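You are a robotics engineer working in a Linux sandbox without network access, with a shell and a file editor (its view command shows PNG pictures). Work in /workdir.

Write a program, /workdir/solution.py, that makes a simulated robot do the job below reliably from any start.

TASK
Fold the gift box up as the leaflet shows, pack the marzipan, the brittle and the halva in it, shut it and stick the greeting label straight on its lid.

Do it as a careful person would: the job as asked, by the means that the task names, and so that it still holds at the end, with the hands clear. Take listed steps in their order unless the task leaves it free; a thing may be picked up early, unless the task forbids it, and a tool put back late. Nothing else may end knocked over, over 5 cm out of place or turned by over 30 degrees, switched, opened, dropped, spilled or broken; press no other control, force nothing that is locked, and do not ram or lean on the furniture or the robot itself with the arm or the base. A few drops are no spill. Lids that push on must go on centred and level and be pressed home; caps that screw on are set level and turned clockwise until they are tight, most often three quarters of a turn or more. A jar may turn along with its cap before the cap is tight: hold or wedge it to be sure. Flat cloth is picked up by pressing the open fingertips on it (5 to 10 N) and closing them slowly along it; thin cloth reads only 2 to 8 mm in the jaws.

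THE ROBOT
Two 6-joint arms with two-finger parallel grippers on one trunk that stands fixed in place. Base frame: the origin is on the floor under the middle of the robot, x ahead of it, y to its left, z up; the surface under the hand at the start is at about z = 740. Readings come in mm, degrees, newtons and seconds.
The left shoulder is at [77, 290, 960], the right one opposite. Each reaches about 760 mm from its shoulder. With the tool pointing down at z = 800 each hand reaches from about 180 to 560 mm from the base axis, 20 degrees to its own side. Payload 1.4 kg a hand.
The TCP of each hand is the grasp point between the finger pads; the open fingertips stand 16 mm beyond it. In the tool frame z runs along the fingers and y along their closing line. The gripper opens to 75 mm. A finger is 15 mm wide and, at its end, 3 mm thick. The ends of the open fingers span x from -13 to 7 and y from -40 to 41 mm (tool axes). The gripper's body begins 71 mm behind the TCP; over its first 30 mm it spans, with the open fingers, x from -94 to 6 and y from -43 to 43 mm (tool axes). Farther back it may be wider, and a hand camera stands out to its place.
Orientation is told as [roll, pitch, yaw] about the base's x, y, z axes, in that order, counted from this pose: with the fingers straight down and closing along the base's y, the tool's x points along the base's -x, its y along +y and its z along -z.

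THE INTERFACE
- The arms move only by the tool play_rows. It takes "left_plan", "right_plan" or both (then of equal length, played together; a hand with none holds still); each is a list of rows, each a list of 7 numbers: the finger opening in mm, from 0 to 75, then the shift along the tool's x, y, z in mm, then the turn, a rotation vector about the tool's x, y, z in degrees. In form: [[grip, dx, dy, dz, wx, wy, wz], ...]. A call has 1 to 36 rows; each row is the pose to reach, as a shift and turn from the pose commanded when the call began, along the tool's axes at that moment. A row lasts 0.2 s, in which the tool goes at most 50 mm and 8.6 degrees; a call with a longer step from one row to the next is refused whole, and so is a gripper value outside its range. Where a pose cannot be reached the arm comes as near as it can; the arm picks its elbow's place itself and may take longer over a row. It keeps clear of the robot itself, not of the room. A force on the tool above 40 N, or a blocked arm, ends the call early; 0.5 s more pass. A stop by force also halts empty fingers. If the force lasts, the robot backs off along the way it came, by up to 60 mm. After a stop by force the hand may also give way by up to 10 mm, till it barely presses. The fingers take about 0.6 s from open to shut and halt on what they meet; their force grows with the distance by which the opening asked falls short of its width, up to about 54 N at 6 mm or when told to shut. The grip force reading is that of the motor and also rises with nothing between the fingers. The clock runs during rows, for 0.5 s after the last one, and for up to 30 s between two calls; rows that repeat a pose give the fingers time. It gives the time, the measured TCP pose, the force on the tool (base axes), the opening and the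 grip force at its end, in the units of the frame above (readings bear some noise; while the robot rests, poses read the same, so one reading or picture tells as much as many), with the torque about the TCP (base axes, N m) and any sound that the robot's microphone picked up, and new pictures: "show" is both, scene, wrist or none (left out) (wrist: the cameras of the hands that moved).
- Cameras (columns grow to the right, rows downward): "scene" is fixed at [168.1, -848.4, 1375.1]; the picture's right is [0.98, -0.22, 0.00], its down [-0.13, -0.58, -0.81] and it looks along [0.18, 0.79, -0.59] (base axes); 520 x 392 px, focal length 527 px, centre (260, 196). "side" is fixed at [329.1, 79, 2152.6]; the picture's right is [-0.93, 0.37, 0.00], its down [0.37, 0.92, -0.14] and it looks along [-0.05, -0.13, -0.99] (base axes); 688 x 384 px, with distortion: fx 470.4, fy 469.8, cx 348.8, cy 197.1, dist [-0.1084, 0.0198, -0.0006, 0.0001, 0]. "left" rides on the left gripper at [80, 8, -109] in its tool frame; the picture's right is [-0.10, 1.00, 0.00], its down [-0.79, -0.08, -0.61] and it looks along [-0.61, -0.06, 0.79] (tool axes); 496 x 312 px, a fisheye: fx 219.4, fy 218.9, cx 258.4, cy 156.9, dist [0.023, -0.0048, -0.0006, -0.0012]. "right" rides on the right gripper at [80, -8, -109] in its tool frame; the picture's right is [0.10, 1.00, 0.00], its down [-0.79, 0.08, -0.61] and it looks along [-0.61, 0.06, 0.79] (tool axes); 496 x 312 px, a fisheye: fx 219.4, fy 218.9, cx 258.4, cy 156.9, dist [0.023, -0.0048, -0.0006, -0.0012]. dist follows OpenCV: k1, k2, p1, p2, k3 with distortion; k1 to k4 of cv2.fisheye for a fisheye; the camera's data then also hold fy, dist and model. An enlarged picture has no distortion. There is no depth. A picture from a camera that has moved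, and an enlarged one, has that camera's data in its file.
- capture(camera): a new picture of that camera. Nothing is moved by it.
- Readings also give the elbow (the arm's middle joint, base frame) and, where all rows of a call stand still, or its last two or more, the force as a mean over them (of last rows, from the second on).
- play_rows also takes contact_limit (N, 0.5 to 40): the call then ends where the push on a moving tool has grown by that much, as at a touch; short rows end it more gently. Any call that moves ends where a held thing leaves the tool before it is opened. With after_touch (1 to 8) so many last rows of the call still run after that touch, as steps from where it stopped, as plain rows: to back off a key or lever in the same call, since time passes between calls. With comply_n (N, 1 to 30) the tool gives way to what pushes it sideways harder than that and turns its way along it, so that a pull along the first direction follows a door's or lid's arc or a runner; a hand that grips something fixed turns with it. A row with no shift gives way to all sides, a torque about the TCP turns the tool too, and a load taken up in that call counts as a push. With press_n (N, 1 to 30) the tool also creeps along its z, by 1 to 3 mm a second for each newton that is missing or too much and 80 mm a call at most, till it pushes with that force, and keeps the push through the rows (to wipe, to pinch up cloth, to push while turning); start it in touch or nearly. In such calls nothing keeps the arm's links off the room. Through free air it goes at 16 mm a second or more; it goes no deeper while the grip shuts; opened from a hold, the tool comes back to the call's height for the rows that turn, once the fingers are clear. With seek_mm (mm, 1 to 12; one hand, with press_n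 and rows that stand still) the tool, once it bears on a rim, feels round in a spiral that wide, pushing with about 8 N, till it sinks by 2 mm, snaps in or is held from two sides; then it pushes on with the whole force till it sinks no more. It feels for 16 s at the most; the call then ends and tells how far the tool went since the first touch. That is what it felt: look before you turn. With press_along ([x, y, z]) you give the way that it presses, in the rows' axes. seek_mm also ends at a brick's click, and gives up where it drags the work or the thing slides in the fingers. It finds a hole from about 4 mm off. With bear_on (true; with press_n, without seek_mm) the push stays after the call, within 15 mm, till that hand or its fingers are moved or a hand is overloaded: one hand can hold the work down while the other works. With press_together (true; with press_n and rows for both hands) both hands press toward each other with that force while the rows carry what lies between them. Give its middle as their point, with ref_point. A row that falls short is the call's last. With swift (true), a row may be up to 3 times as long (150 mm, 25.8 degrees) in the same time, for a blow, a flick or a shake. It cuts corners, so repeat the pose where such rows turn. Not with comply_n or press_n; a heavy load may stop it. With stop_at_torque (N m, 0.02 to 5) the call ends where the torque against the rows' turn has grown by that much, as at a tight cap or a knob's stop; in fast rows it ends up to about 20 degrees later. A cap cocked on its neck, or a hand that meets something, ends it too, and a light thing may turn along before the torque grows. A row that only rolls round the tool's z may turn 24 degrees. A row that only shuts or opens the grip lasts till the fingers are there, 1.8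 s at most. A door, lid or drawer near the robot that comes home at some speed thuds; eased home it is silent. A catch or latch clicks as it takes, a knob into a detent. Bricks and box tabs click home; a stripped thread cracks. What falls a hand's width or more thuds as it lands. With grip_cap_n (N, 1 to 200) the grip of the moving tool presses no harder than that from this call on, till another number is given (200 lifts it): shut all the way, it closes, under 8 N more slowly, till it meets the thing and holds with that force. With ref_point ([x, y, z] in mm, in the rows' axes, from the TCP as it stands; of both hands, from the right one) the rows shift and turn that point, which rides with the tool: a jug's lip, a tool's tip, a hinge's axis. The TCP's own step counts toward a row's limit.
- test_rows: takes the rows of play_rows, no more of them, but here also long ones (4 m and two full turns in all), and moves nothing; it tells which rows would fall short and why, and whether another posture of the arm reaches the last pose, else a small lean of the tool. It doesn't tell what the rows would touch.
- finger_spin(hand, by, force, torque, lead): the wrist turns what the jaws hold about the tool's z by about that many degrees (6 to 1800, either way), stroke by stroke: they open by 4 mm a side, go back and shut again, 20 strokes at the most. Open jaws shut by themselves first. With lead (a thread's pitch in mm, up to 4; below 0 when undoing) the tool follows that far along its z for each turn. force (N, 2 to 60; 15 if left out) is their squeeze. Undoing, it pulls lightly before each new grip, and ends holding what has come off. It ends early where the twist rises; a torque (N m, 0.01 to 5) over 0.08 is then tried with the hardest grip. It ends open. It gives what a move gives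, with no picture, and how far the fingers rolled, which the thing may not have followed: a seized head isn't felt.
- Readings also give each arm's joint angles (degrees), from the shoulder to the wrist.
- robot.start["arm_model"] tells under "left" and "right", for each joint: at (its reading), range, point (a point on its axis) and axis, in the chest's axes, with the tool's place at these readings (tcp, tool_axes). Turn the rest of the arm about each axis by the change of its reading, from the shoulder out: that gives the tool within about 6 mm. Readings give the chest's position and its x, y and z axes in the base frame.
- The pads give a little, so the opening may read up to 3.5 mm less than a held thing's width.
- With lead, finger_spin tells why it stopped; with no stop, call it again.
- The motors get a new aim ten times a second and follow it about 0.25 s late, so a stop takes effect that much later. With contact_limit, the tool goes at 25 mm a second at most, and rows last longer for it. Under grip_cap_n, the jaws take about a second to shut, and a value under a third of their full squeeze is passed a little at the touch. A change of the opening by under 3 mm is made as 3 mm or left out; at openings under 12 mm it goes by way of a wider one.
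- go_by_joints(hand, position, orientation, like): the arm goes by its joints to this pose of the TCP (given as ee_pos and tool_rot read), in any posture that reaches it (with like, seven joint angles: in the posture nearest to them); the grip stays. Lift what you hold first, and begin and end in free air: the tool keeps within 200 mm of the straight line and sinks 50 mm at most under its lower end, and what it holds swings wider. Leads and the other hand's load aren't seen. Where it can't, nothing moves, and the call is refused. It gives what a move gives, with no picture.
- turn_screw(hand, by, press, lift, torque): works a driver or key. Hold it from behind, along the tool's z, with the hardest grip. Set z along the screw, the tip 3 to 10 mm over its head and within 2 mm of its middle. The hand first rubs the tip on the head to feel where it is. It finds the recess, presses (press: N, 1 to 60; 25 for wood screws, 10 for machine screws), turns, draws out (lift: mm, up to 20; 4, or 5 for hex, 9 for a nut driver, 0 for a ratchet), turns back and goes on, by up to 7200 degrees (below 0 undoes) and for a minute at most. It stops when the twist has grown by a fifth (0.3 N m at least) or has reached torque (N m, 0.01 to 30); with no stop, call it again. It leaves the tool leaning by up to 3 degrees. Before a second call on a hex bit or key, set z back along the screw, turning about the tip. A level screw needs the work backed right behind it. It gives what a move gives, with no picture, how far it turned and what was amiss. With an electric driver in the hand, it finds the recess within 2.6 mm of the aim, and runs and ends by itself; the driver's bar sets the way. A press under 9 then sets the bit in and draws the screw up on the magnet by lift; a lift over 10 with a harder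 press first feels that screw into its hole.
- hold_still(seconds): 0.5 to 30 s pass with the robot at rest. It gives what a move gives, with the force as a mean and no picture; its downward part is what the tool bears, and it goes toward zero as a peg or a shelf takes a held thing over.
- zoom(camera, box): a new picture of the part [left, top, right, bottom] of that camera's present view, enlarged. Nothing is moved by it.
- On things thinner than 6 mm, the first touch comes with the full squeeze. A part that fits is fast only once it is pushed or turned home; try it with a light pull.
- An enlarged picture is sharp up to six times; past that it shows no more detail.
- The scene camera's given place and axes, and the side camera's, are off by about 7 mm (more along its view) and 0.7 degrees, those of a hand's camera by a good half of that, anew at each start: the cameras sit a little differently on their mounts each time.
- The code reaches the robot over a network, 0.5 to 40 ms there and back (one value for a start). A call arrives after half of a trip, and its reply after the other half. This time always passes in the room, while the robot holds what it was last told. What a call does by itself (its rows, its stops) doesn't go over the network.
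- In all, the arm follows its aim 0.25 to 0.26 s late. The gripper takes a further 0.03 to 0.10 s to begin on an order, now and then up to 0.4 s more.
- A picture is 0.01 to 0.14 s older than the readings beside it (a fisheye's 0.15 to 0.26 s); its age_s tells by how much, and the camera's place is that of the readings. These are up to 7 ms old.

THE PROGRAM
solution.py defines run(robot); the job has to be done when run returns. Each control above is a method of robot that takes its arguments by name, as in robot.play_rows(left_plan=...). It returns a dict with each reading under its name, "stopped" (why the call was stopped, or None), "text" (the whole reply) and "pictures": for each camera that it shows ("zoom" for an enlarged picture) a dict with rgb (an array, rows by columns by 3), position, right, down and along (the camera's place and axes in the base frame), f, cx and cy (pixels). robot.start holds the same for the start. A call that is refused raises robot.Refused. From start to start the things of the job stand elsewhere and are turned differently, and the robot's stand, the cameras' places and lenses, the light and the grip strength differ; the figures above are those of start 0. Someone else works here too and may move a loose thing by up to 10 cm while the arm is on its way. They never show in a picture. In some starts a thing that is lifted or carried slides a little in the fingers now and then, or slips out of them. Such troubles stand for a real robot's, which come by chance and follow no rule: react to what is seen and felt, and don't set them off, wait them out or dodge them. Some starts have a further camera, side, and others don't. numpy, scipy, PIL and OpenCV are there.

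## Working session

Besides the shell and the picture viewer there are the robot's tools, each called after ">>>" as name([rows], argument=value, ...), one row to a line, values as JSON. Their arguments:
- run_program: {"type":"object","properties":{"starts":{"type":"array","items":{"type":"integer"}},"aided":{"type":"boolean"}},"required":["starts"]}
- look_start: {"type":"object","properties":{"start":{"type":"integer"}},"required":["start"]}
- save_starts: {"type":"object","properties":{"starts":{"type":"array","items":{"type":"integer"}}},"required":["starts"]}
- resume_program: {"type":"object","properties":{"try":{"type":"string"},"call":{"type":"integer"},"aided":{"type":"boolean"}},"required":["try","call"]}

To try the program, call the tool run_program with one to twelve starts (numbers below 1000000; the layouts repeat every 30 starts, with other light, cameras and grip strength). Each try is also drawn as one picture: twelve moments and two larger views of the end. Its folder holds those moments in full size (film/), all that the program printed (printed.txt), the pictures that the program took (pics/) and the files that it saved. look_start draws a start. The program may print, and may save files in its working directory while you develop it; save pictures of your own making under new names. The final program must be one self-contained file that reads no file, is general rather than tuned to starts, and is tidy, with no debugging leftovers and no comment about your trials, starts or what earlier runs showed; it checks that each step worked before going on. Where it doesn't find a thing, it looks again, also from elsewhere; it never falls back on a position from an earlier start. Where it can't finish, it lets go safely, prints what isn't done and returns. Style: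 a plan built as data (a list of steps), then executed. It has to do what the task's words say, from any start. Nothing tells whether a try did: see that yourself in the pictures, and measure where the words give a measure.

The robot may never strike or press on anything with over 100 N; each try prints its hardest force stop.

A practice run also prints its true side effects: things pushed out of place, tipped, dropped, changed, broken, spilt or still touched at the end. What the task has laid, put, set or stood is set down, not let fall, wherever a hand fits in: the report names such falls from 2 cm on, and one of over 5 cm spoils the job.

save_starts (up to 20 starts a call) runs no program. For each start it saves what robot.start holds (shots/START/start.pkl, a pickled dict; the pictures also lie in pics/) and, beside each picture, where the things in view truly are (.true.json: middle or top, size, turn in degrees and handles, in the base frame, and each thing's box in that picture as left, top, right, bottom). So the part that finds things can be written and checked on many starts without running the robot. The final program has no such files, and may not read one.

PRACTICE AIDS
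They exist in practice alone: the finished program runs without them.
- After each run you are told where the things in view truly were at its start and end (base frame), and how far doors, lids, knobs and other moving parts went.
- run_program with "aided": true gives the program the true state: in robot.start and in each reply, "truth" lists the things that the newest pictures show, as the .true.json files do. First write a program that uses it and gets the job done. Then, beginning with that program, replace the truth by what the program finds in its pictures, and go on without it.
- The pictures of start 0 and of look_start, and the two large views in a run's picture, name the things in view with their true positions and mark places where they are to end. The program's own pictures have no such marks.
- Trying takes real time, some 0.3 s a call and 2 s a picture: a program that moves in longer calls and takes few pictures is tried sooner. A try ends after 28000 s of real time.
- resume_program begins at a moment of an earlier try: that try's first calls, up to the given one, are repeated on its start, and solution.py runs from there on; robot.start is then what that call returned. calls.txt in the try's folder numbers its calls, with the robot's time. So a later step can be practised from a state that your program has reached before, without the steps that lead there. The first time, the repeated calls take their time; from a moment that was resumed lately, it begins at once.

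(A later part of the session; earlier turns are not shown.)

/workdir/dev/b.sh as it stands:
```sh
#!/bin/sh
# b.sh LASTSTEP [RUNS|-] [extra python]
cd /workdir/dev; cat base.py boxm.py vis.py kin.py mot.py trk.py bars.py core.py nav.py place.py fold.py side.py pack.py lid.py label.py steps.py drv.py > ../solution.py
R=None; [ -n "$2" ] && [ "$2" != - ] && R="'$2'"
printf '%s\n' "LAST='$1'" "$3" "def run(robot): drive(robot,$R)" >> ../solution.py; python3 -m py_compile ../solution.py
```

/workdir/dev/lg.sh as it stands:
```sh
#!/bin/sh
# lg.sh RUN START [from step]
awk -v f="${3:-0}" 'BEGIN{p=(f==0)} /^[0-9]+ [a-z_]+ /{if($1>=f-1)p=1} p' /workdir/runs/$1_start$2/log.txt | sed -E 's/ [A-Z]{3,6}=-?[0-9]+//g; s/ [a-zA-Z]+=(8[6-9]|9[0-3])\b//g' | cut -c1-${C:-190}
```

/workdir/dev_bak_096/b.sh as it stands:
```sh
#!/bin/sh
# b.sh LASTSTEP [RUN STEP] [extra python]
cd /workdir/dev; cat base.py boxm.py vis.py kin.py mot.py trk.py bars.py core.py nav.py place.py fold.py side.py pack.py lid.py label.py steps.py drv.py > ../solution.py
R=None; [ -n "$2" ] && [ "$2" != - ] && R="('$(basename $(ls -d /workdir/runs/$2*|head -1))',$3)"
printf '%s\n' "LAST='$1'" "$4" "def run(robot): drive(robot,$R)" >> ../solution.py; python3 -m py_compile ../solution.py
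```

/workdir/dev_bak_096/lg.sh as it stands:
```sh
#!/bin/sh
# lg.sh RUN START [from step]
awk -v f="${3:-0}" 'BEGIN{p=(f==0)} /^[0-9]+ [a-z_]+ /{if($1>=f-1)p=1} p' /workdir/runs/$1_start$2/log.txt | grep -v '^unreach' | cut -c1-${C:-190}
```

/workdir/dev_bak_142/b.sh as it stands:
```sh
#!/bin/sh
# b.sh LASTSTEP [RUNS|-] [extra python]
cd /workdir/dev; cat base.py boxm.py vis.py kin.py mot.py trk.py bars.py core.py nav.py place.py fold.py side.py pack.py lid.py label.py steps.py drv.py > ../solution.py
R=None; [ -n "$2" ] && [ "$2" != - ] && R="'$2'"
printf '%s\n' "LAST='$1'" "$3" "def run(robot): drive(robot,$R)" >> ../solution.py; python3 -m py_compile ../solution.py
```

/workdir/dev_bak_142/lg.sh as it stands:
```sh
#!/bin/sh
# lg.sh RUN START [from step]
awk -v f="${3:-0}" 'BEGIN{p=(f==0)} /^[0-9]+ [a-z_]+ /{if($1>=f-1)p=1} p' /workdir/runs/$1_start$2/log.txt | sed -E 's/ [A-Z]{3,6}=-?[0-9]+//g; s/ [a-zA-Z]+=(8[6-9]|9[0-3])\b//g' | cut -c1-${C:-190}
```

>>> run_program(starts=[1,3,4,5,17,20], aided=true)

```text
start 1: the program ran to its end; ended at 568 s after 257 calls; force stops 2, the hardest at 40 N; side effects: none; picture: runs/143_start1/film.png
truly, at the start (base frame, mm): gift box middle [379.0, -35.0, 741.0], turned -93.0 degrees; marzipan middle [504.0, 319.0, 757.0], turned -117.0 degrees; gift box inside top [383.0, -35.0, 743.0], turned -93.0 degrees; brittle middle [580.0, 286.0, 756.0], turned -113.0 degrees; halva middle [655.0, 254.0, 757.0], turned -109.0 degrees; greeting label middle [468.0, -422.0, 815.0], turned -89.0 degrees; gift box right front ear middle [281.0, -152.0, 741.0], turned to -0.0 degrees (shut 90.0, open 0.0); gift box front wall middle [286.0, -30.0, 741.0], turned to 0.0 degrees (shut 90.0, open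 0.0); gift box right outer wall middle [372.0, -164.0, 741.0], turned to 0.0 degrees (shut 90.0, open 0.0); gift box right wall top middle [370.0, -199.0, 741.0], turned to 0.0 degrees (shut 90.0, open 0.0); gift box right inner wall middle [369.0, -233.0, 741.0], turned to 0.0 degrees (shut 90.0, open 0.0); gift box right back ear middle [464.0, -162.0, 741.0], turned to 0.0 degrees (shut 90.0, open 0.0); gift box back wall middle [472.0, -39.0, 741.0], turned to -0.0 degrees (shut 90.0, open 0.0); gift box left front ear middle [294.0, 92.0, 741.0], turned to -0.0 degrees (shut 90.0, open 0.0); gift box left outer wall middle [386.0, 95.0, 741.0], turned to 0.0 degrees (shut 90.0, open 0.0); gift box left wall top middle [387.0, 130.0, 741.0], turned to 0.0 degrees (shut 90.0, open 0.0)
truly, at the end (base frame, mm): gift box middle [322.0, -41.0, 798.0], turned -96.0 degrees; marzipan middle [504.0, 319.0, 757.0], turned -117.0 degrees; gift box inside top [324.0, -42.0, 795.0], turned -96.0 degrees; brittle middle [580.0, 286.0, 756.0], turned -113.0 degrees; halva middle [655.0, 254.0, 757.0], turned -109.0 degrees; greeting label middle [468.0, -422.0, 815.0], turned -89.0 degrees; gift box left back ear middle [385.0, 49.0, 769.0], turned to 86.9 degrees (shut 90.0, open 0.0); gift box left wall top middle [340.0, 122.0, 799.0], turned to 1.1 degrees (shut 90.0, open 0.0); gift box left outer wall middle [336.0, 88.0, 799.0], turned to 1.0 degrees (shut 90.0, open 0.0); gift box right front ear middle [327.0, -139.0, 844.0], turned to 86.0 degrees (shut 90.0, open 0.0); gift box left inner wall middle [345.0, 156.0, 800.0], turned to 1.2 degrees (shut 90.0, open 0.0); gift box right inner wall middle [376.0, -162.0, 826.0], turned to 69.0 degrees (shut 90.0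, open 0.0); gift box right wall top middle [355.0, -185.0, 818.0], turned to 27.0 degrees (shut 90.0, open 0.0); gift box left front ear middle [347.0, 54.0, 845.0], turned to 83.2 degrees (shut 90.0, open 0.0); gift box left lid wing middle [480.0, 53.0, 742.0], turned to -0.1 degrees (shut 90.0, open 0.0); gift box right outer wall middle [331.0, -162.0, 808.0], turned to 50.6 degrees (shut 90.0, open 0.0)
truly, parts that move: gift box right front ear turns from 90 (shut) to 0 (open) degrees: -0 at the start, -22.7 to 147.3 on the way, 86 at the end; gift box front wall turns from 90 (shut) to 0 (open) degrees: 0 at the start, 0 to 144.6 on the way, 84.5 at the end; gift box right outer wall turns from 90 (shut) to 0 (open) degrees: 0 at the start, 0 to 90.3 on the way, 50.6 at the end; gift box right wall top turns from 90 (shut) to 0 (open) degrees: 0 at the start, 0 to 51.3 on the way, 27 at the end; gift box right inner wall turns from 90 (shut) to 0 (open) degrees: 0 at the start, 0 to 122.2 on the way, 69 at the end; gift box right back ear turns from 90 (shut) to 0 (open) degrees: 0 at the start, -3.4 to 151.4 on the way, 87.1 at the end; gift box back wall turns from 90 (shut) to 0 (open) degrees: -0 at the start, -0 to 138.3 on the way, 80.7 at the end; gift box left front ear turns from 90 (shut) to 0 (open) degrees: -0 at the start, -24.8 to 141.5 on the way, 83.2 at the end
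END 24recover 257 ['7lift_front@82', '18lift_side@215', '21roll_side@234', '23hold_back_wall@254']

start 3: the program ran to its end; ended at 649 s after 285 calls; force stops 1, the hardest at 40 N; side effects: eid box back is still touched; eid box right inner is still touched; eid box left side is still touched; picture: runs/143_start3/film.png
truly, at the start (base frame, mm): gift box middle [235.0, -115.0, 741.0], turned -93.0 degrees; marzipan middle [410.0, 258.0, 757.0], turned 89.0 degrees; gift box inside top [239.0, -115.0, 743.0], turned -93.0 degrees; brittle middle [328.0, 255.0, 756.0], turned 93.0 degrees; halva middle [246.0, 251.0, 757.0], turned 97.0 degrees; greeting label middle [377.0, -392.0, 815.0], turned -105.0 degrees; gift box back wall middle [328.0, -120.0, 741.0], turned to -0.0 degrees (shut 90.0, open 0.0); gift box left inner wall middle [246.0, 84.0, 741.0], turned to 0.0 degrees (shut 90.0, open 0.0); gift box left wall top middle [244.0, 50.0, 741.0], turned to 0.0 degrees (shut 90.0, open 0.0); gift box right back ear middle [320.0, -242.0, 741.0], turned to 0.0 degrees (shut 90.0, open 0.0); gift box left back ear middle [333.0, 2.0, 741.0], turned to 0.0 degrees (shut 90.0, open 0.0); gift box lid middle [419.0, -125.0, 741.0], turned to -0.0 degrees (shut 90.0, open 0.0); gift box left outer wall middle [242.0, 15.0, 741.0], turned to 0.0 degrees (shut 90.0, open 0.0); gift box right outer wall middle [228.0, -245.0, 741.0], turned to 0.0 degrees (shut 90.0, open 0.0); gift box right lid wing middle [414.0, -235.0, 741.0], turned to 0.0 degrees (shut 90.0, open 0.0); sweets board middle [328.0, 255.0, 744.0], turned 93.0 degrees
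truly, at the end (base frame, mm): gift box middle [408.0, -95.0, 742.0], turned -59.0 degrees; marzipan middle [410.0, 258.0, 757.0], turned 89.0 degrees; gift box inside top [412.0, -92.0, 744.0], turned -59.0 degrees; brittle middle [328.0, 255.0, 756.0], turned 93.0 degrees; halva middle [246.0, 251.0, 757.0], turned 97.0 degrees; greeting label middle [377.0, -392.0, 815.0], turned -105.0 degrees; gift box right back ear middle [491.0, -155.0, 776.0], turned to 89.5 degrees (shut 90.0, open 0.0); gift box left wall top middle [323.0, 46.0, 742.0], turned to 1.4 degrees (shut 90.0, open 0.0); gift box left outer wall middle [341.0, 17.0, 742.0], turned to -0.1 degrees (shut 90.0, open 0.0); gift box right inner wall middle [455.0, -170.0, 778.0], turned to 116.9 degrees (shut 90.0, open 0.0); gift box right outer wall middle [460.0, -178.0, 774.0], turned to 89.9 degrees (shut 90.0, open 0.0); gift box right wall top middle [459.0, -176.0, 807.0], turned to 55.4 degrees (shut 90.0, open 0.0); gift box left inner wall middle [305.0, 76.0, 744.0], turned to 1.3 degrees (shut 90.0, open 0.0); gift box left front ear middle [322.0, -27.0, 776.0], turned to 74.5 degrees (shut 90.0, open 0.0); gift box right front ear middle [426.0, -195.0, 776.0], turned to 89.5 degrees (shut 90.0, open 0.0); gift box left back ear middle [392.0, 8.0, 776.0], turned to 86.7 degrees (shut 90.0, open 0.0)
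truly, parts that move: gift box back wall turns from 90 (shut) to 0 (open) degrees: -0 at the start, -0 to 138.4 on the way, 91 at the end; gift box left inner wall turns from 90 (shut) to 0 (open) degrees: 0 at the start, 0 to 1.4 on the way, 1.3 at the end; gift box left wall top turns from 90 (shut) to 0 (open) degrees: 0 at the start, 0 to 1.6 on the way, 1.4 at the end; gift box right back ear turns from 90 (shut) to 0 (open) degrees: 0 at the start, 0 to 147.6 on the way, 89.5 at the end; gift box left back ear turns from 90 (shut) to 0 (open) degrees: 0 at the start, -4 to 148.1 on the way, 86.7 at the end; gift box lid turns from 90 (shut) to 0 (open) degrees: -0 at the start, -0.1 to 0.2 on the way, -0.1 at the end; gift box left outer wall turns from 90 (shut) to 0 (open) degrees: 0 at the start, -1.6 to 4.9 on the way, -0.1 at the end; gift box right outer wall turns from 90 (shut) to 0 (open) degrees: 0 at the start, -0.1 to 90.5 on the way, 89.9 at the end
END 27recover 285 ['7lift_front@81', '18lift_side@211', '22lock_side@246', '26lock_side@282']

start 4: the program ran to its end; ended at 711 s after 313 calls; force stops 0; side effects: eid box right roll is still touched; eid box left side is still touched; picture: runs/143_start4/film.png
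truly, at the start (base frame, mm): gift box middle [397.0, -82.0, 741.0], turned -120.0 degrees; marzipan middle [347.0, 191.0, 757.0], turned -75.0 degrees; gift box inside top [401.0, -84.0, 743.0], turned -120.0 degrees; brittle middle [425.0, 217.0, 756.0], turned -71.0 degrees; halva middle [503.0, 244.0, 757.0], turned -67.0 degrees; greeting label middle [511.0, -388.0, 815.0], turned -97.0 degrees; sweets board middle [425.0, 217.0, 744.0], turned -71.0 degrees; gift box left front ear middle [380.0, 70.0, 741.0], turned to -0.0 degrees (shut 90.0, open 0.0); gift box left inner wall middle [498.0, 90.0, 741.0], turned to 0.0 degrees (shut 90.0, open 0.0); gift box left wall top middle [480.0, 60.0, 741.0], turned to 0.0 degrees (shut 90.0, open 0.0); gift box left outer wall middle [463.0, 30.0, 741.0], turned to 0.0 degrees (shut 90.0, open 0.0); gift box front wall middle [317.0, -35.0, 741.0], turned to 0.0 degrees (shut 90.0, open 0.0); gift box right inner wall middle [297.0, -254.0, 741.0], turned to 0.0 degrees (shut 90.0, open 0.0); gift box left back ear middle [538.0, -23.0, 741.0], turned to 0.0 degrees (shut 90.0, open 0.0); gift box right wall top middle [314.0, -224.0, 741.0], turned to 0.0 degrees (shut 90.0, open 0.0); label feeder middle [551.0, -392.0, 777.0], turned -97.0 degrees
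truly, at the end (base frame, mm): gift box middle [435.0, -185.0, 741.0], turned -82.0 degrees; marzipan middle [347.0, 191.0, 757.0], turned -75.0 degrees; gift box inside top [438.0, -184.0, 743.0], turned -82.0 degrees; brittle middle [425.0, 217.0, 756.0], turned -71.0 degrees; halva middle [503.0, 244.0, 757.0], turned -67.0 degrees; greeting label middle [510.0, -388.0, 815.0], turned -97.0 degrees; gift box right wall top middle [448.0, -279.0, 806.0], turned to 71.0 degrees (shut 90.0, open 0.0); gift box left outer wall middle [416.0, -56.0, 741.0], turned to -0.1 degrees (shut 90.0, open 0.0); gift box right inner wall middle [448.0, -274.0, 776.0], turned to 104.5 degrees (shut 90.0, open 0.0); gift box left wall top middle [410.0, -22.0, 741.0], turned to 0.7 degrees (shut 90.0, open 0.0); gift box right back ear middle [485.0, -274.0, 774.0], turned to 89.5 degrees (shut 90.0, open 0.0); gift box right outer wall middle [449.0, -282.0, 773.0], turned to 89.5 degrees (shut 90.0, open 0.0); gift box left front ear middle [384.0, -95.0, 774.0], turned to 87.4 degrees (shut 90.0, open 0.0); gift box left inner wall middle [405.0, 12.0, 742.0], turned to 0.2 degrees (shut 90.0, open 0.0); gift box right front ear middle [412.0, -284.0, 774.0], turned to 89.5 degrees (shut 90.0, open 0.0); gift box left back ear middle [457.0, -85.0, 774.0], turned to 88.4 degrees (shut 90.0, open 0.0)
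truly, parts that move: gift box left front ear turns from 90 (shut) to 0 (open) degrees: -0 at the start, -25.1 to 150.9 on the way, 87.4 at the end; gift box left inner wall turns from 90 (shut) to 0 (open) degrees: 0 at the start, 0 to 0.4 on the way, 0.2 at the end; gift box left wall top turns from 90 (shut) to 0 (open) degrees: 0 at the start, 0 to 1.4 on the way, 0.7 at the end; gift box left outer wall turns from 90 (shut) to 0 (open) degrees: 0 at the start, -0.1 to 6.4 on the way, -0.1 at the end; gift box front wall turns from 90 (shut) to 0 (open) degrees: 0 at the start, 0 to 145.4 on the way, 84.8 at the end; gift box right inner wall turns from 90 (shut) to 0 (open) degrees: 0 at the start, 0 to 112.5 on the way, 104.5 at the end; gift box left back ear turns from 90 (shut) to 0 (open) degrees: 0 at the start, -3.2 to 150.3 on the way, 88.4 at the end; gift box right wall top turns from 90 (shut) to 0 (open) degrees: 0 at the start, 0 to 91.7 on the way, 71 at the end
END 30recover 313 ['7lift_front@93', '21lock_side@242', '25lock_side@276', '29lock_side@310']

start 5: the program ran to its end; ended at 856 s after 394 calls; force stops 0; side effects: none; picture: runs/143_start5/film.png
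truly, at the start (base frame, mm): gift box middle [242.0, -21.0, 741.0], turned -92.0 degrees; marzipan middle [218.0, 426.0, 757.0], turned -143.0 degrees; gift box inside top [246.0, -21.0, 743.0], turned -92.0 degrees; brittle middle [271.0, 364.0, 756.0], turned -139.0 degrees; halva middle [324.0, 302.0, 757.0], turned -135.0 degrees; greeting label middle [380.0, -342.0, 815.0], turned -79.0 degrees; gift box back wall middle [336.0, -24.0, 741.0], turned to -0.0 degrees (shut 90.0, open 0.0); gift box right outer wall middle [239.0, -151.0, 741.0], turned to 0.0 degrees (shut 90.0, open 0.0); gift box front wall middle [150.0, -18.0, 741.0], turned to 0.0 degrees (shut 90.0, open 0.0); gift box right back ear middle [330.0, -146.0, 741.0], turned to 0.0 degrees (shut 90.0, open 0.0); gift box left outer wall middle [246.0, 109.0, 741.0], turned to 0.0 degrees (shut 90.0, open 0.0); gift box right wall top middle [238.0, -186.0, 741.0], turned to 0.0 degrees (shut 90.0, open 0.0); gift box left back ear middle [338.0, 99.0, 741.0], turned to 0.0 degrees (shut 90.0, open 0.0); gift box right front ear middle [147.0, -141.0, 741.0], turned to -0.0 degrees (shut 90.0, open 0.0); sweets board middle [271.0, 364.0, 744.0], turned -139.0 degrees; gift box lid middle [427.0, -27.0, 741.0], turned to -0.0 degrees (shut 90.0, open 0.0)
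truly, at the end (base frame, mm): gift box middle [359.0, -21.0, 741.0], turned -84.0 degrees; marzipan middle [218.0, 426.0, 757.0], turned -143.0 degrees; gift box inside top [363.0, -20.0, 743.0], turned -84.0 degrees; brittle middle [271.0, 364.0, 756.0], turned -139.0 degrees; halva middle [324.0, 302.0, 757.0], turned -135.0 degrees; greeting label middle [380.0, -342.0, 815.0], turned -79.0 degrees; gift box left lid wing middle [411.0, 96.0, 865.0], turned to -0.9 degrees (shut 90.0, open 0.0); gift box right lid wing middle [434.0, -124.0, 865.0], turned to -1.1 degrees (shut 90.0, open 0.0); gift box left wall top middle [349.0, 74.0, 805.0], turned to 87.0 degrees (shut 90.0, open 0.0); gift box right wall top middle [368.0, -115.0, 805.0], turned to 85.8 degrees (shut 90.0, open 0.0); gift box left outer wall middle [349.0, 77.0, 773.0], turned to 89.6 degrees (shut 90.0, open 0.0); gift box left inner wall middle [350.0, 70.0, 774.0], turned to 92.3 degrees (shut 90.0, open 0.0); gift box right outer wall middle [369.0, -119.0, 773.0], turned to 89.6 degrees (shut 90.0, open 0.0); gift box right inner wall middle [368.0, -112.0, 774.0], turned to 93.5 degrees (shut 90.0, open 0.0); gift box tuck flap middle [424.0, -14.0, 952.0], turned to -0.0 degrees (shut 90.0, open 0.0); gift box left back ear middle [383.0, 77.0, 772.0], turned to 89.5 degrees (shut 90.0, open 0.0)
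truly, parts that move: gift box back wall turns from 90 (shut) to 0 (open) degrees: -0 at the start, -0 to 138.2 on the way, 89.3 at the end; gift box right outer wall turns from 90 (shut) to 0 (open) degrees: 0 at the start, -0.1 to 90.4 on the way, 89.6 at the end; gift box front wall turns from 90 (shut) to 0 (open) degrees: 0 at the start, 0 to 134.2 on the way, 89.3 at the end; gift box right back ear turns from 90 (shut) to 0 (open) degrees: 0 at the start, -0.1 to 143.2 on the way, 89.5 at the end; gift box left outer wall turns from 90 (shut) to 0 (open) degrees: 0 at the start, -0.1 to 90.4 on the way, 89.6 at the end; gift box right wall top turns from 90 (shut) to 0 (open) degrees: 0 at the start, 0 to 89 on the way, 85.8 at the end; gift box left back ear turns from 90 (shut) to 0 (open) degrees: 0 at the start, -3.5 to 148 on the way, 89.5 at the end; gift box right front ear turns from 90 (shut) to 0 (open) degrees: -0 at the start, -4.1 to 147.2 on the way, 89.5 at the end
GIVEUP 37recover 391 it has been tried 3 times ['28pick@308', '32pick@346', '36pick@384']

start 17: the program ran to its end; ended at 739 s after 345 calls; force stops 1, the hardest at 40 N; side effects: none; picture: runs/143_start17/film.png
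truly, at the start (base frame, mm): gift box middle [317.0, 89.0, 741.0], turned -98.0 degrees; marzipan middle [505.0, 296.0, 757.0], turned 37.0 degrees; gift box inside top [321.0, 88.0, 743.0], turned -98.0 degrees; brittle middle [451.0, 358.0, 756.0], turned 41.0 degrees; halva middle [397.0, 420.0, 757.0], turned 45.0 degrees; greeting label middle [489.0, -292.0, 815.0], turned -121.0 degrees; gift box right outer wall middle [299.0, -40.0, 741.0], turned to 0.0 degrees (shut 90.0, open 0.0); gift box right wall top middle [294.0, -75.0, 741.0], turned to 0.0 degrees (shut 90.0, open 0.0); gift box left wall top middle [341.0, 252.0, 741.0], turned to 0.0 degrees (shut 90.0, open 0.0); gift box right front ear middle [209.0, -19.0, 741.0], turned to -0.0 degrees (shut 90.0, open 0.0); gift box left inner wall middle [346.0, 286.0, 741.0], turned to 0.0 degrees (shut 90.0, open 0.0); gift box left front ear middle [244.0, 223.0, 741.0], turned to -0.0 degrees (shut 90.0, open 0.0); gift box left outer wall middle [336.0, 217.0, 741.0], turned to 0.0 degrees (shut 90.0, open 0.0); gift box right inner wall middle [289.0, -109.0, 741.0], turned to 0.0 degrees (shut 90.0, open 0.0); gift box right back ear middle [391.0, -46.0, 741.0], turned to 0.0 degrees (shut 90.0, open 0.0); gift box front wall middle [226.0, 102.0, 741.0], turned to 0.0 degrees (shut 90.0, open 0.0)
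truly, at the end (base frame, mm): gift box middle [364.0, -21.0, 741.0], turned -85.0 degrees; marzipan middle [499.0, 292.0, 757.0], turned 36.0 degrees; gift box inside top [368.0, -20.0, 743.0], turned -85.0 degrees; brittle middle [452.0, 358.0, 756.0], turned 41.0 degrees; halva middle [398.0, 420.0, 757.0], turned 45.0 degrees; greeting label middle [489.0, -292.0, 815.0], turned -121.0 degrees; sweets board middle [452.0, 358.0, 744.0], turned 41.0 degrees; gift box right lid wing middle [437.0, -125.0, 865.0], turned to -0.3 degrees (shut 90.0, open 0.0); gift box right wall top middle [372.0, -115.0, 805.0], turned to 84.0 degrees (shut 90.0, open 0.0); gift box left lid wing middle [417.0, 95.0, 865.0], turned to -0.5 degrees (shut 90.0, open 0.0); gift box right outer wall middle [373.0, -119.0, 773.0], turned to 89.6 degrees (shut 90.0, open 0.0); gift box right front ear middle [338.0, -118.0, 772.0], turned to 89.5 degrees (shut 90.0, open 0.0); gift box right inner wall middle [372.0, -112.0, 774.0], turned to 95.3 degrees (shut 90.0, open 0.0); gift box left back ear middle [389.0, 77.0, 772.0], turned to 89.5 degrees (shut 90.0, open 0.0); label feeder middle [524.0, -313.0, 777.0], turned -121.0 degrees; gift box left outer wall middle [355.0, 78.0, 773.0], turned to 89.6 degrees (shut 90.0, open 0.0)
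truly, parts that move: gift box right outer wall turns from 90 (shut) to 0 (open) degrees: 0 at the start, -0.1 to 90.5 on the way, 89.6 at the end; gift box right wall top turns from 90 (shut) to 0 (open) degrees: 0 at the start, -0.1 to 87.3 on the way, 84 at the end; gift box left wall top turns from 90 (shut) to 0 (open) degrees: 0 at the start, 0 to 98.6 on the way, 82.6 at the end; gift box right front ear turns from 90 (shut) to 0 (open) degrees: -0 at the start, -22.8 to 155 on the way, 89.5 at the end; gift box left inner wall turns from 90 (shut) to 0 (open) degrees: 0 at the start, -2.4 to 109.1 on the way, 96.7 at the end; gift box left front ear turns from 90 (shut) to 0 (open) degrees: -0 at the start, -24.8 to 141.2 on the way, 89.5 at the end; gift box left outer wall turns from 90 (shut) to 0 (open) degrees: 0 at the start, -0.1 to 90.4 on the way, 89.6 at the end; gift box right inner wall turns from 90 (shut) to 0 (open) degrees: 0 at the start, -0.4 to 122.6 on the way, 95.3 at the end
END 38recover 345 ['16lift_side@193', '29pick@300', '33pick@321', '37pick@342']

start 20: the program crashed; ended at 45 s after 39 calls; force stops 0; side effects: none; picture: runs/143_start20/film.png
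truly, at the start (base frame, mm): gift box middle [268.0, -120.0, 741.0], turned -88.0 degrees; marzipan middle [515.0, 185.0, 757.0], turned 81.0 degrees; gift box inside top [272.0, -120.0, 743.0], turned -88.0 degrees; brittle middle [433.0, 192.0, 756.0], turned 85.0 degrees; halva middle [351.0, 199.0, 757.0], turned 89.0 degrees; greeting label middle [432.0, -492.0, 815.0], turned -72.0 degrees; gift box right outer wall middle [273.0, -250.0, 741.0], turned to 0.0 degrees (shut 90.0, open 0.0); gift box back wall middle [361.0, -116.0, 741.0], turned to -0.0 degrees (shut 90.0, open 0.0); gift box right back ear middle [364.0, -239.0, 741.0], turned to 0.0 degrees (shut 90.0, open 0.0); gift box right wall top middle [274.0, -284.0, 741.0], turned to 0.0 degrees (shut 90.0, open 0.0); gift box front wall middle [176.0, -123.0, 741.0], turned to 0.0 degrees (shut 90.0, open 0.0); gift box right front ear middle [181.0, -245.0, 741.0], turned to 0.0 degrees (shut 90.0, open 0.0); gift box right inner wall middle [275.0, -319.0, 741.0], turned to 0.0 degrees (shut 90.0, open 0.0); gift box lid middle [453.0, -113.0, 741.0], turned to -0.0 degrees (shut 90.0, open 0.0); gift box right lid wing middle [457.0, -224.0, 741.0], turned to 0.0 degrees (shut 90.0, open 0.0); gift box left outer wall middle [264.0, 10.0, 741.0], turned to 0.0 degrees (shut 90.0, open 0.0)
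truly, at the end (base frame, mm): gift box middle [268.0, -120.0, 741.0], turned -88.0 degrees; marzipan middle [515.0, 185.0, 757.0], turned 81.0 degrees; gift box inside top [272.0, -120.0, 743.0], turned -88.0 degrees; brittle middle [433.0, 192.0, 756.0], turned 85.0 degrees; halva middle [351.0, 199.0, 757.0], turned 89.0 degrees; greeting label middle [432.0, -492.0, 815.0], turned -72.0 degrees; sweets board middle [433.0, 192.0, 744.0], turned 85.0 degrees; label feeder middle [470.0, -479.0, 777.0], turned -72.0 degrees; gift box left inner wall middle [261.0, 79.0, 741.0], turned to 0.0 degrees (shut 90.0, open 0.0); gift box right inner wall middle [275.0, -319.0, 741.0], turned to 0.0 degrees (shut 90.0, open 0.0); gift box left back ear middle [356.0, 6.0, 741.0], turned to 0.0 degrees (shut 90.0, open 0.0); gift box left wall top middle [263.0, 45.0, 741.0], turned to 0.0 degrees (shut 90.0, open 0.0); gift box left lid wing middle [450.0, -3.0, 741.0], turned to 0.0 degrees (shut 90.0, open 0.0); gift box right wall top middle [274.0, -284.0, 741.0], turned to 0.0 degrees (shut 90.0, open 0.0); gift box right back ear middle [364.0, -239.0, 741.0], turned to 0.0 degrees (shut 90.0, open 0.0); gift box left outer wall middle [264.0, 10.0, 741.0], turned to 0.0 degrees (shut 90.0, open 0.0)
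truly, parts that move: gift box right outer wall turns from 90 (shut) to 0 (open) degrees: 0 at the start, 0 to 0 on the way, 0 at the end; gift box back wall turns from 90 (shut) to 0 (open) degrees: -0 at the start, -0 to -0 on the way, -0 at the end; gift box right back ear turns from 90 (shut) to 0 (open) degrees: 0 at the start, 0 to 0 on the way, 0 at the end; gift box right wall top turns from 90 (shut) to 0 (open) degrees: 0 at the start, 0 to 0 on the way, 0 at the end; gift box front wall turns from 90 (shut) to 0 (open) degrees: 0 at the start, 0 to 0 on the way, 0 at the end; gift box right front ear turns from 90 (shut) to 0 (open) degrees: 0 at the start, 0 to 0 on the way, 0 at the end; gift box right inner wall turns from 90 (shut) to 0 (open) degrees: 0 at the start, 0 to 0 on the way, 0 at the end; gift box lid turns from 90 (shut) to 0 (open) degrees: -0 at the start, -0 to -0 on the way, -0 at the end
                   ~~~~~~~~^^^^^^^^^^^^^^^^^^^^^^^^^^^^^^^^^^^^^^^^
  File "solution.py", line 597, in expect
    if not ok: raise Trouble(otherwise)
               ^^^^^^^^^^^^^^^^^^^^^^^^
<run_path>.Trouble: the label is not to be found

During handling of the above exception, another exception occurred:

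Traceback (most recent call last):
  File "solution.py", line 1327, in run
    def run(robot): drive(robot,None)
                    ~~~~~^^^^^^^^^^^^
  File "solution.py", line 1313, in drive
    s.work(plan); _print('DONE',s.robot.n,'label',s.label_truth(),*[s.rel(n) for n in SWEETS],s.troubles)
    ~~~~~~^^^^^^
  File "solution.py", line 1212, in work
    s.attempt(stage,stage.steps)
    ~~~~~~~~~^^^^^^^^^^^^^^^^^^^
  File "solution.py", line 1280, in attempt
    s.stage=stage.name; s.index=len(stage.steps)-len(steps); super().attempt(stage,steps)
                                                             ~~~~~~~~~~~~~~~^^^^^^^^^^^^^
  File "solution.py", line 1195, in attempt
    print(f'{stage.name}: {trouble}'); s.perform('recover',stage.hinges)
                                       ~~~~~~~~~^^^^^^^^^^^^^^^^^^^^^^^^
  File "solution.py", line 1286, in perform
    s.last=s.step; super().perform(name,*args); t=s.robot.things.get('gift box')
                   ~~~~~~~~~~~~~~~^^^^^^^^^^^^
  File "solution.py", line 1190, in perform
    def perform(s,name,*args): getattr(s,name)(*args)
                               ~~~~~~~~~~~~~~~^^^^^^^
  File "solution.py", line 1202, in recover
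    s.travel(h,up(s.home_pose(h),rise),None if h in s.bot.carrying else OPEN)
    ~~~~~~~~^^^^^^^^^^^^^^^^^^^^^^^^^^^^^^^^^^^^^^^^^^^^^^^^^^^^^^^^^^^^^^^^^
  File "solution.py", line 674, in travel
    room=s.room([a.goal]+way+[goal],max(grip,a.gap),load); ends=np.minimum(np.linalg.norm([T[:3,3]-a.goal[:3,3] for T in [a.goal]+way+[goal]],axis=1)/4+room[0],
         ~~~~~~^^^^^^^^^^^^^^^^^^^^^^^^^^^^^^^^^^^^^^^^^^
  File "solution.py", line 646, in room
    tops=s.obstacles(); cloud=np.vstack([hand_cloud(gap),*load]); least=[]
  File "solution.py", line 642, in obstacles
    P+=[slab(up(T,SIZE[n][2]),*SIZE[n][:2]) for n,T in s.sweets.items()]
                                                       ^^^^^^^^
AttributeError: 'Dev' object has no attribute 'sweets'
```

```bash
cd /workdir; for s in 1 3; do echo == $s; C=165 dev/lg.sh 143 $s 5 | grep -v "^   hold\|^to \|HEARD"; done
```

```text
== 1
4 prise_back_ears @ 48 379,-34,-3,0  earBL=15 earBR=14
   to 400,0,5
5 raise_back @ 56 405,0,9,0 earBL=56 earBR=57
6 crease_back @ 72 409,5,12,0 earBL=5 earBR=14
   HITCH stopped in row 5 (right hand): the force on the tool passed its limit at 40 N (the readings are from after the 279,101,782
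fold the front wall up: stopped in row 5 (right hand): the force on the tool passed its limit at 40 N (the readings are from after the stop); the commanded pose is n
8 recover @ 93 411,5,13,0 earBL=5 earBR=14
9 lift_front @ 113 414,7,12,0 back=76 earBR=14 front=22
10 raise_front @ 120 421,13,7,0 back=75 earBR=13 front=47
11 flatten_front_ears @ 127 421,13,7,0  back=75 earBR=13 front=37
  look#18 lr 795 0.75 d-9,-1,-1 earFL=39(-4) earFR=45(-10)
12 crease_front @ 137 424,15,6,0 earBL=5 earBR=13 earFL=-4 earFR=-10
  look#19 l 279 0.67 d-9,-3,-1 earFL=39(-4)
  look#20 r 331 0.89 d-9,-2,-1 earFR=45(-10) earFL=39(-4)
  look#21 r 360 0.94 d-8,-2,-1 earFL=39(-4)
13 crease_ear right F @ 149 424,15,6,0 back=74 earBL=5 earFL=-4 front=81
  look#22 l 275 0.77 d-11,-1,-1 earFL=38(-4)
  look#23 r 435 0.95 d-11,-2,-1 earFL=38(-4)
  look#24 r 381 0.92 d-9,-1,-0 earFL=38(-4)
14 crease_ear right B @ 161 425,14,6,0 back=71 earBL=5 earFL=-4 front=80
  look#26 l 340 0.88 d-10,4,-1 earFL=38(-4)
15 crease_ear left F @ 175 426,13,6,0  back=70 earFL=83 front=81
16 crease_ear left B @ 187 426,14,6,0 back=68
   to 372,0,0
17 slide_box right @ 200 381,4,0,0 earFL=83
   HITCH stopped in row 6 (left hand): the force on the tool passed its limit at 40 N (the readings are from after the  357,-132,841
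lift the right side flap: stopped in row 6 (left hand): the force on the tool passed its limit at 40 N (the readings are from after the stop); the commanded pose is 
  look#36 lr 1359 0.82 d-9,-2,-0 innerR=97(6) topR=59(22)
19 recover @ 226 382,5,0,0 earFL=83 innerR=6 outerR=40 topR=22
  look#37 l 626 0.80 d-8,-3,-0 innerR=98(6)
20 hold_back_wall left @ 230 380,6,2,0 earFL=83 front=73 innerR=6
   gap 22.0
roll the right side over the ears: the side wall is not folded over the ears
  look#38 lr 205 0.17 d47,16,5 earFL=84(76) outerR=66(51)
looking again: the box is not to be made out
  look#39 lr 259 0.15 d57,-16,25(27) outerR=85(51)
looking again: the box is not to be made out
  look#40 lr 160 0.13 d47,20,6 earFL=84(76) outerR=74(51)
looking again: the box is not to be made out
22 recover @ 251 311,-19,-7,63 earFL=76 front=80 innerR=69 outerR=51 topR=27
  look#41 l 31 0.05 d51,43,6 innerR=98(69) topR=59(27) outerR=40(51) front=72(84)
roll the right side over the ears: the ear is not in the jaws
== 3
4 prise_back_ears @ 47 238,-86,4,0  earBL=18 earBR=17
   to 400,-80,0
5 raise_back @ 55 399,-73,6,0 earBL=55 earBR=60
6 crease_back @ 71 399,-74,4,0 earBL=11 earBR=5
fold the front wall up: the ear is not in the jaws
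8 recover @ 90 403,-75,4,0 earBL=11 earBR=5 earFR=21
9 lift_front @ 110 406,-75,4,0 back=77 earBL=11 front=27
10 raise_front @ 117 410,-77,6,0 back=76 earBL=11 front=51
11 flatten_front_ears @ 124 410,-77,6,0  back=76 earBL=11 front=41
12 crease_front @ 133 411,-78,6,0 earBL=11 earBR=5 earFL=-5
13 crease_ear right F @ 145 411,-78,6,0  back=76 earBL=11 earFL=-5 front=79
14 crease_ear right B @ 157 411,-78,6,0 back=72 earBL=11 earFL=-5 front=79
15 crease_ear left F @ 171 412,-78,6,0 back=71 earFL=85 front=80
16 crease_ear left B @ 183 413,-77,6,0  back=68 earFL=79 front=79
   to 392,-80,20
17 slide_box right @ 196 394,-73,22,0 earFL=79
   HITCH stopped in row 6 (left hand): the force on the tool passed its limit at 40 N (the readings are from after the  426,-213,842
lift the right side flap: stopped in row 6 (left hand): the force on the tool passed its limit at 40 N (the readings are from after the stop); the commanded pose is 
  look#38 lr 1078 0.80 d-3,-10,-3 innerR=48(5)(43)
19 recover @ 222 393,-73,22,0 earFL=79 innerR=5 outerR=43 topR=22
  look#39 l 402 0.72 d-7,-14,-3 innerR=50(5)
20 hold_back_wall left @ 226 390,-74,23,0 earFL=78 front=77 innerR=5
   gap 8.0
21 roll_side right @ 230 391,-73,24,0 earFL=74 innerR=123 topR=56
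   HITCH row 4 (row 4: the arm would meet the robot's body; short by 5.0 mm and 6.0 degrees) 317,31,760
   press 15 -10,-1,17 -9,-2,-2
   press 19 -11,-0,21 -5,-1,-4
   press 23 -13,-1,22 12,-1,-8
   press 27 -12,-0,24 33,1,-14
   press 30 -14,-1,27 57,4,-20
roll the right side over the ears: the tabs did not click
  look#41 lr 1150 0.82 d-6,-7,-3 innerR=97(72)
23 recover @ 257 384,-89,24,0 earBR=85 earFL=75 earFR=85 innerR=72 outerR=51 topR=40
  look#42 l 588 0.81 d-3,-12,-2 innerR=98(72)
24 hold_back_wall left @ 261 383,-88,25,0 earFL=75 front=80 innerR=72
   HITCH stopped in row 23 (right hand): the held thing left the tool; the commanded pose is now the measured one 404,-187,778
   gap 8.4
25 roll_side right @ 266 381,-87,24,0 earFL=75 innerR=122 topR=57
   HITCH row 4 (row 4: the arm would meet the robot's body; short by 5.0 mm and 5.0 degrees) 318,23,760
   press 15 -2,2,12 18,5,-23
   press 19 -10,1,20 20,4,-25
   press 23 -12,-0,24 27,4,-27
   press 27 -14,0,26 32,3,-32
   press 30 -17,-0,28 52,4,-37
roll the right side over the ears: the tabs did not click
```

```bash
cd /workdir; for s in 4 5 17 20; do echo == $s; C=165 dev/lg.sh 143 $s 5 | grep -v "^   hold\|^to \|HEARD"; done; cat runs/143_start20/log.txt
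```

```text
== 4
4 prise_back_ears @ 53 301,-136,-10,0  earBL=15 earBR=18
   to 410,-100,-5
5 raise_back @ 61 421,-106,-3,0 earBL=56 earBR=58
6 crease_back @ 77 422,-109,-5,0 earBL=14 earBR=5
   HITCH stopped in row 16 (right hand): the arm was blocked; the commanded pose is now the measured one 352,-221,800
fold the front wall up: stopped in row 16 (right hand): the arm was blocked; the commanded pose is now the measured one
unreachable right [ 378.2 -272.6  887.2] [ 26.8  39.4 -10.6] [-10.3  46.1  77.3  84.5  61.2   6. ] 3.304340880610625
8 recover @ 104 432,-112,0,0 earBL=14 earFR=32
9 lift_front @ 104 432,-112,0,0 earBL=14 earFR=32
10 raise_front @ 117 436,-109,-2,0 back=75 earBR=5 earFR=31 front=51
11 flatten_front_ears @ 130 436,-109,-2,0  back=75 earBL=14 front=44
  look#19 lr 781 0.74 d-5,5,0 earFR=46(-4) earFL=42(-11)
12 crease_front @ 139 438,-110,-1,0 earBL=14 earBR=5 earFL=-11
  look#20 l 301 0.65 d-5,-0,0 earFL=42(-11)
  look#21 r 360 0.87 d-5,1,0 earFR=46(-4) earFL=42(-11)
  look#22 r 349 0.94 d-5,1,0 earFL=42(-11)
13 crease_ear right F @ 151 438,-110,-1,0  back=75 earBL=14 earFL=-11 earFR=85 front=83
  look#23 l 293 0.77 d-8,2,0 earFL=43(-11)
  look#24 r 404 0.75 d-8,2,0 earFL=43(-11)
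  look#25 r 353 0.91 d-6,2,0 earFL=43(-11)
14 crease_ear right B @ 163 438,-110,-1,0 back=71 earBL=14 earFL=-11 earFR=85 front=84
  look#27 l 319 0.90 d-5,4,-0 earFL=43(-11)
15 crease_ear left F @ 177 439,-110,-2,0 back=71 earFR=85 front=81
16 crease_ear left B @ 189 439,-110,-2,0 back=68 earFR=85 front=82
   to 382,-140,-10
17 slide_box right @ 202 388,-145,-10,0 earFR=85
18 lift_side right @ 217 388,-145,-10,0 back=68 earFR=85 front=85 innerR=8 outerR=41 topR=18
19 hold_back_wall left @ 222 387,-145,-8,0 innerR=8 topR=18
   gap 8.4
20 roll_side right @ 226 387,-142,-9,0 innerR=112 topR=68
   press 15 -4,4,18 -5,1,-2
   press 19 -6,5,19 -4,2,-3
   press 23 -9,6,23 4,-0,-6
   press 27 -11,5,27 13,-3,-12
   press 30 -12,5,32 14,-3,-12
roll the right side over the ears: the tabs did not click
  look#39 lr 1083 0.81 d-4,2,0 innerR=97(66)
22 recover @ 252 396,-155,-6,0 earBR=85 earFR=85 innerR=66 outerR=52 topR=47
  look#40 l 587 0.81 d-4,0,0 innerR=98(66)
23 hold_back_wall left @ 256 396,-155,-4,0 front=83
   gap 8.4
24 roll_side right @ 260 393,-156,-6,0 innerR=112 topR=68
   press 15 -7,3,18 -6,-0,-2
   press 19 -10,4,20 0,-0,-4
   press 23 -10,4,23 11,-1,-7
   press 27 -12,4,28 21,-2,-12
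   press 30 -12,4,31 23,-3,-13
roll the right side over the ears: the tabs did not click
26 recover @ 286 411,-171,-1,0 innerR=107 topR=70
27 hold_back_wall left @ 290 413,-171,3,0 front=83
   gap 8.4
28 roll_side right @ 294 411,-170,1,0 innerR=112 topR=68
   press 15 -5,4,16 -3,2,-6
   press 19 -8,4,20 4,1,-9
   press 23 -10,5,23 13,-1,-11
   press 27 -11,5,27 21,-3,-17
   press 30 -10,4,24 38,-2,-19
roll the right side over the ears: the tabs did not click
== 5
4 prise_back_ears @ 44 246,-21,-1,0  earBL=18 earBR=18
   to 410,-10,-5
5 raise_back @ 52 405,-4,-4,0 earBL=58 earBR=56
6 crease_back @ 68 410,-7,-7,0 earBL=12 earBR=6
7 lift_front @ 88 412,-8,-6,0 back=78 earBL=12 front=26
8 raise_front @ 95 414,-10,-5,0 back=76 earBL=12 front=51
9 flatten_front_ears @ 102 414,-10,-5,0  back=76 earBL=12 front=42
10 crease_front @ 111 415,-10,-5,0 earBL=12 earBR=6 earFR=7
11 crease_ear right F @ 123 415,-10,-5,0  back=76 earBL=12 front=75
12 crease_ear right B @ 135 415,-10,-5,0 back=71 earBL=12 front=74
13 crease_ear left F @ 149 416,-10,-5,0 back=71 earBR=84 front=77
14 crease_ear left B @ 161 416,-10,-5,0  back=69 earBR=84 front=77
   to 392,30,-20
15 slide_box right @ 174 387,37,-19,0 earBR=84
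16 lift_side right @ 189 388,38,-19,0 back=69 front=80 innerR=7 outerR=40 topR=20
17 hold_back_wall left @ 194 385,41,-16,0 innerR=7 topR=20
   HITCH stopped in row 10 (right hand): the held thing left the tool; the commanded pose is now the measured one 363,-46,770
   gap 8.2
18 roll_side right @ 199 388,41,-18,0 innerR=118 topR=62
   press 15 -6,0,16 -6,-2,2
   press 19 -8,2,20 -5,-1,-0
   press 23 -9,3,23 -4,-1,-3
19 lock_side right @ 219 386,30,-17,0
   to 372,-40,0
20 slide_box left @ 231 359,-40,0,0
21 hold_side_wall right @ 235 358,-41,1,0
22 lift_side left @ 245 360,-42,0,1 topL=33
23 hold_side_wall right @ 245 360,-42,0,1 topL=33
   gap 8.5
24 roll_side left @ 249 361,-45,0,0 innerL=106 topL=75
25 lock_side left @ 265 361,-38,0,0
   to 372,-20,5
26 slide_box lid @ 277 359,-21,6,0 innerR=94
27 park right @ 278 359,-21,6,0
   found marzipan=0.00
   found marzipan=0.82
   found marzipan=0.00
   found marzipan=0.78
   found marzipan=0.00
   found marzipan=0.86
   found marzipan=0.00
   found marzipan=0.81
   found marzipan=0.00
   found marzipan=0.85
pack the marzipan: the marzipan is not to be made out
29 recover @ 315 359,-21,6,0 innerR=94
30 slide_box lid @ 315 359,-21,6,0 innerR=94
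31 park right @ 316 359,-21,6,0
   found marzipan=0.00
   found marzipan=0.85
   found marzipan=0.00
   found marzipan=0.85
   found marzipan=0.00
   found marzipan=0.81
   found marzipan=0.00
   found marzipan=0.81
   found marzipan=0.00
   found marzipan=0.70
pack the marzipan: the marzipan is not to be made out
33 recover @ 353 359,-21,6,0 innerR=94
34 slide_box lid @ 353 359,-21,6,0 innerR=94
35 park right @ 354 359,-21,6,0
   found marzipan=0.00
   found marzipan=0.77
   found marzipan=0.00
   found marzipan=0.73
   found marzipan=0.00
   found marzipan=0.74
   found marzipan=0.00
   found marzipan=0.72
   found marzipan=0.00
   found marzipan=0.81
pack the marzipan: the marzipan is not to be made out
37 recover @ 391 359,-21,6,0 innerR=94
GIVEUP 37recover it has been tried 3 times
== 17
4 prise_back_ears @ 46 317,89,-9,0  earBL=17 earBR=15
   to 390,30,10
5 raise_back @ 56 394,25,13,0 earBL=55 earBR=60
6 crease_back @ 72 395,30,12,0 earBL=6 earBR=14
7 lift_front @ 92 397,31,12,0 back=78 earBR=14 front=22
8 raise_front @ 99 401,35,9,0 back=75 earBR=14 front=51
9 flatten_front_ears @ 106 401,35,9,0  back=75 earBR=14 front=42
  look#15 lr 791 0.75 d6,-4,-0 earFL=43(-4) earFR=44(-10)
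10 crease_front @ 115 402,36,9,0 earBL=6 earBR=14 earFL=-4 earFR=-10
  look#16 l 263 0.62 d5,-5,-0 earFL=43(-4)
  look#17 r 318 0.85 d6,-3,-0 earFR=44(-10) earFL=43(-4)
  look#18 r 362 0.94 d5,-3,-1 earFL=43(-4)
11 crease_ear right F @ 127 405,34,11,0 back=74 earBL=6 earFL=-4 front=81
  look#19 l 282 0.75 d5,-5,-0 earFL=43(-4)
  look#20 r 376 0.92 d5,-4,-0 earFL=43(-4)
  look#21 r 370 0.94 d6,-4,-0 earFL=43(-4)
12 crease_ear right B @ 139 405,34,11,0 back=69 earBL=6 earFL=-4 front=81
  look#23 l 343 0.85 d5,-0,-0 earFL=43(-4)
13 crease_ear left F @ 153 405,34,11,0  back=69 earFL=83 front=81
14 crease_ear left B @ 165 405,34,11,0 back=70 front=82
   to 372,-30,-10
15 slide_box right @ 178 367,-26,-10,0 earFL=83
   HITCH stopped in row 6 (left hand): the force on the tool passed its limit at 40 N (the readings are from after the  337,-157,841
lift the right side flap: stopped in row 6 (left hand): the force on the tool passed its limit at 40 N (the readings are from after the stop); the commanded pose is 
  look#33 lr 1122 0.78 d7,-3,-1 innerR=48(5) outerR=85(41)
17 recover @ 204 367,-27,-9,0 earFL=82 innerR=5 outerR=41 topR=21
  look#34 l 532 0.84 d8,-3,-1 innerR=51(5)
18 hold_back_wall left @ 208 366,-25,-8,0 earFL=82 front=78 innerR=4
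   HITCH stopped in row 23 (right hand): the held thing left the tool; the commanded pose is now the measured one 349,-114,770
   gap 8.4
19 roll_side right @ 213 367,-24,-9,0 earFL=82 innerR=122 topR=58
   press 15 -5,3,16 -1,-0,-4
   press 19 -8,3,21 -1,-0,-5
   press 23 -10,4,23 3,-1,-9
20 lock_side right @ 233 365,-37,-9,0 earFL=82
   to 372,0,0
21 slide_box left @ 245 365,0,0,0 earFL=82
22 hold_side_wall right @ 249 365,-3,0,0 innerR=95
23 lift_side left @ 259 362,11,0,3 innerR=95 topL=18 topR=85
24 hold_side_wall right @ 259 362,11,0,3 innerR=95 topL=18 topR=85
   gap 8.6
25 roll_side left @ 263 364,-1,-1,0 innerL=109 innerR=95 topL=71 topR=85
26 lock_side left @ 279 365,0,0,0 innerL=97 innerR=95 topL=83 topR=84
   to 372,-20,5
27 slide_box lid @ 291 364,-21,5,0 innerL=97 innerR=95 topL=83 topR=84
28 park right @ 292 364,-21,5,0 innerL=97 topL=83 topR=84
   spot marzipan 0.96 1.00 1,5,1
   spot marzipan 0.95 1.00 1,-0,1
   gap 34.2
   HITCH stopped in row 3 (left hand): the held thing left the tool; the commanded pose is now the measured one 508,284,805
pack the marzipan: stopped in row 3 (left hand): the held thing left the tool; the commanded pose is now the measured one
30 recover @ 312 364,-21,5,0 innerL=97 innerR=95 topL=83 topR=84
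31 slide_box lid @ 312 364,-21,5,0 innerL=97 innerR=95 topL=83 topR=84
32 park right @ 313 364,-21,5,0 innerL=97 topL=83 topR=84
   spot marzipan 0.93 1.00 -3,-2,-5
   spot marzipan 0.84 1.00 3,0,-1
   gap 34.2
   HITCH stopped in row 3 (left hand): the held thing left the tool; the commanded pose is now the measured one 506,288,800
pack the marzipan: stopped in row 3 (left hand): the held thing left the tool; the commanded pose is now the measured one
34 recover @ 333 364,-21,5,0 innerL=97 innerR=95 topL=83 topR=84
35 slide_box lid @ 333 364,-21,5,0 innerL=97 innerR=95 topL=83 topR=84
36 park right @ 334 364,-21,5,0 innerL=97 topL=83 topR=84
   spot marzipan 0.95 1.00 -3,3,-0
   spot marzipan 0.95 1.00 1,-1,0
   gap 33.8
   HITCH stopped in row 3 (left hand): the held thing left the tool; the commanded pose is now the measured one 507,279,805
pack the marzipan: stopped in row 3 (left hand): the held thing left the tool; the commanded pose is now the measured one
== 20
0 find_blank @ 4 268,-120,2,0  
1 calibrate @ 23 268,-120,2,0  
   found marzipan=0.82 brittle=0.73 halva=0.63 label=0.19
   found marzipan=0.82 brittle=0.73 halva=0.63 label=0.19
   found marzipan=0.97 brittle=0.95 halva=0.88 label=0.19
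   found marzipan=0.97 brittle=0.95 halva=0.88 label=0.19
   found marzipan=0.97 brittle=0.95 halva=0.88 label=0.19
find the sweets and the label: the label is not to be found
```

```bash
cd /workdir; dev/b.sh "lift_side" 143 'MAXT=0; PEEK=0; TSTEP=("16",); TRACE=(2,"outerR","topR","innerR","earFR","earBR","front","back")'
```

```text
(no output)
```

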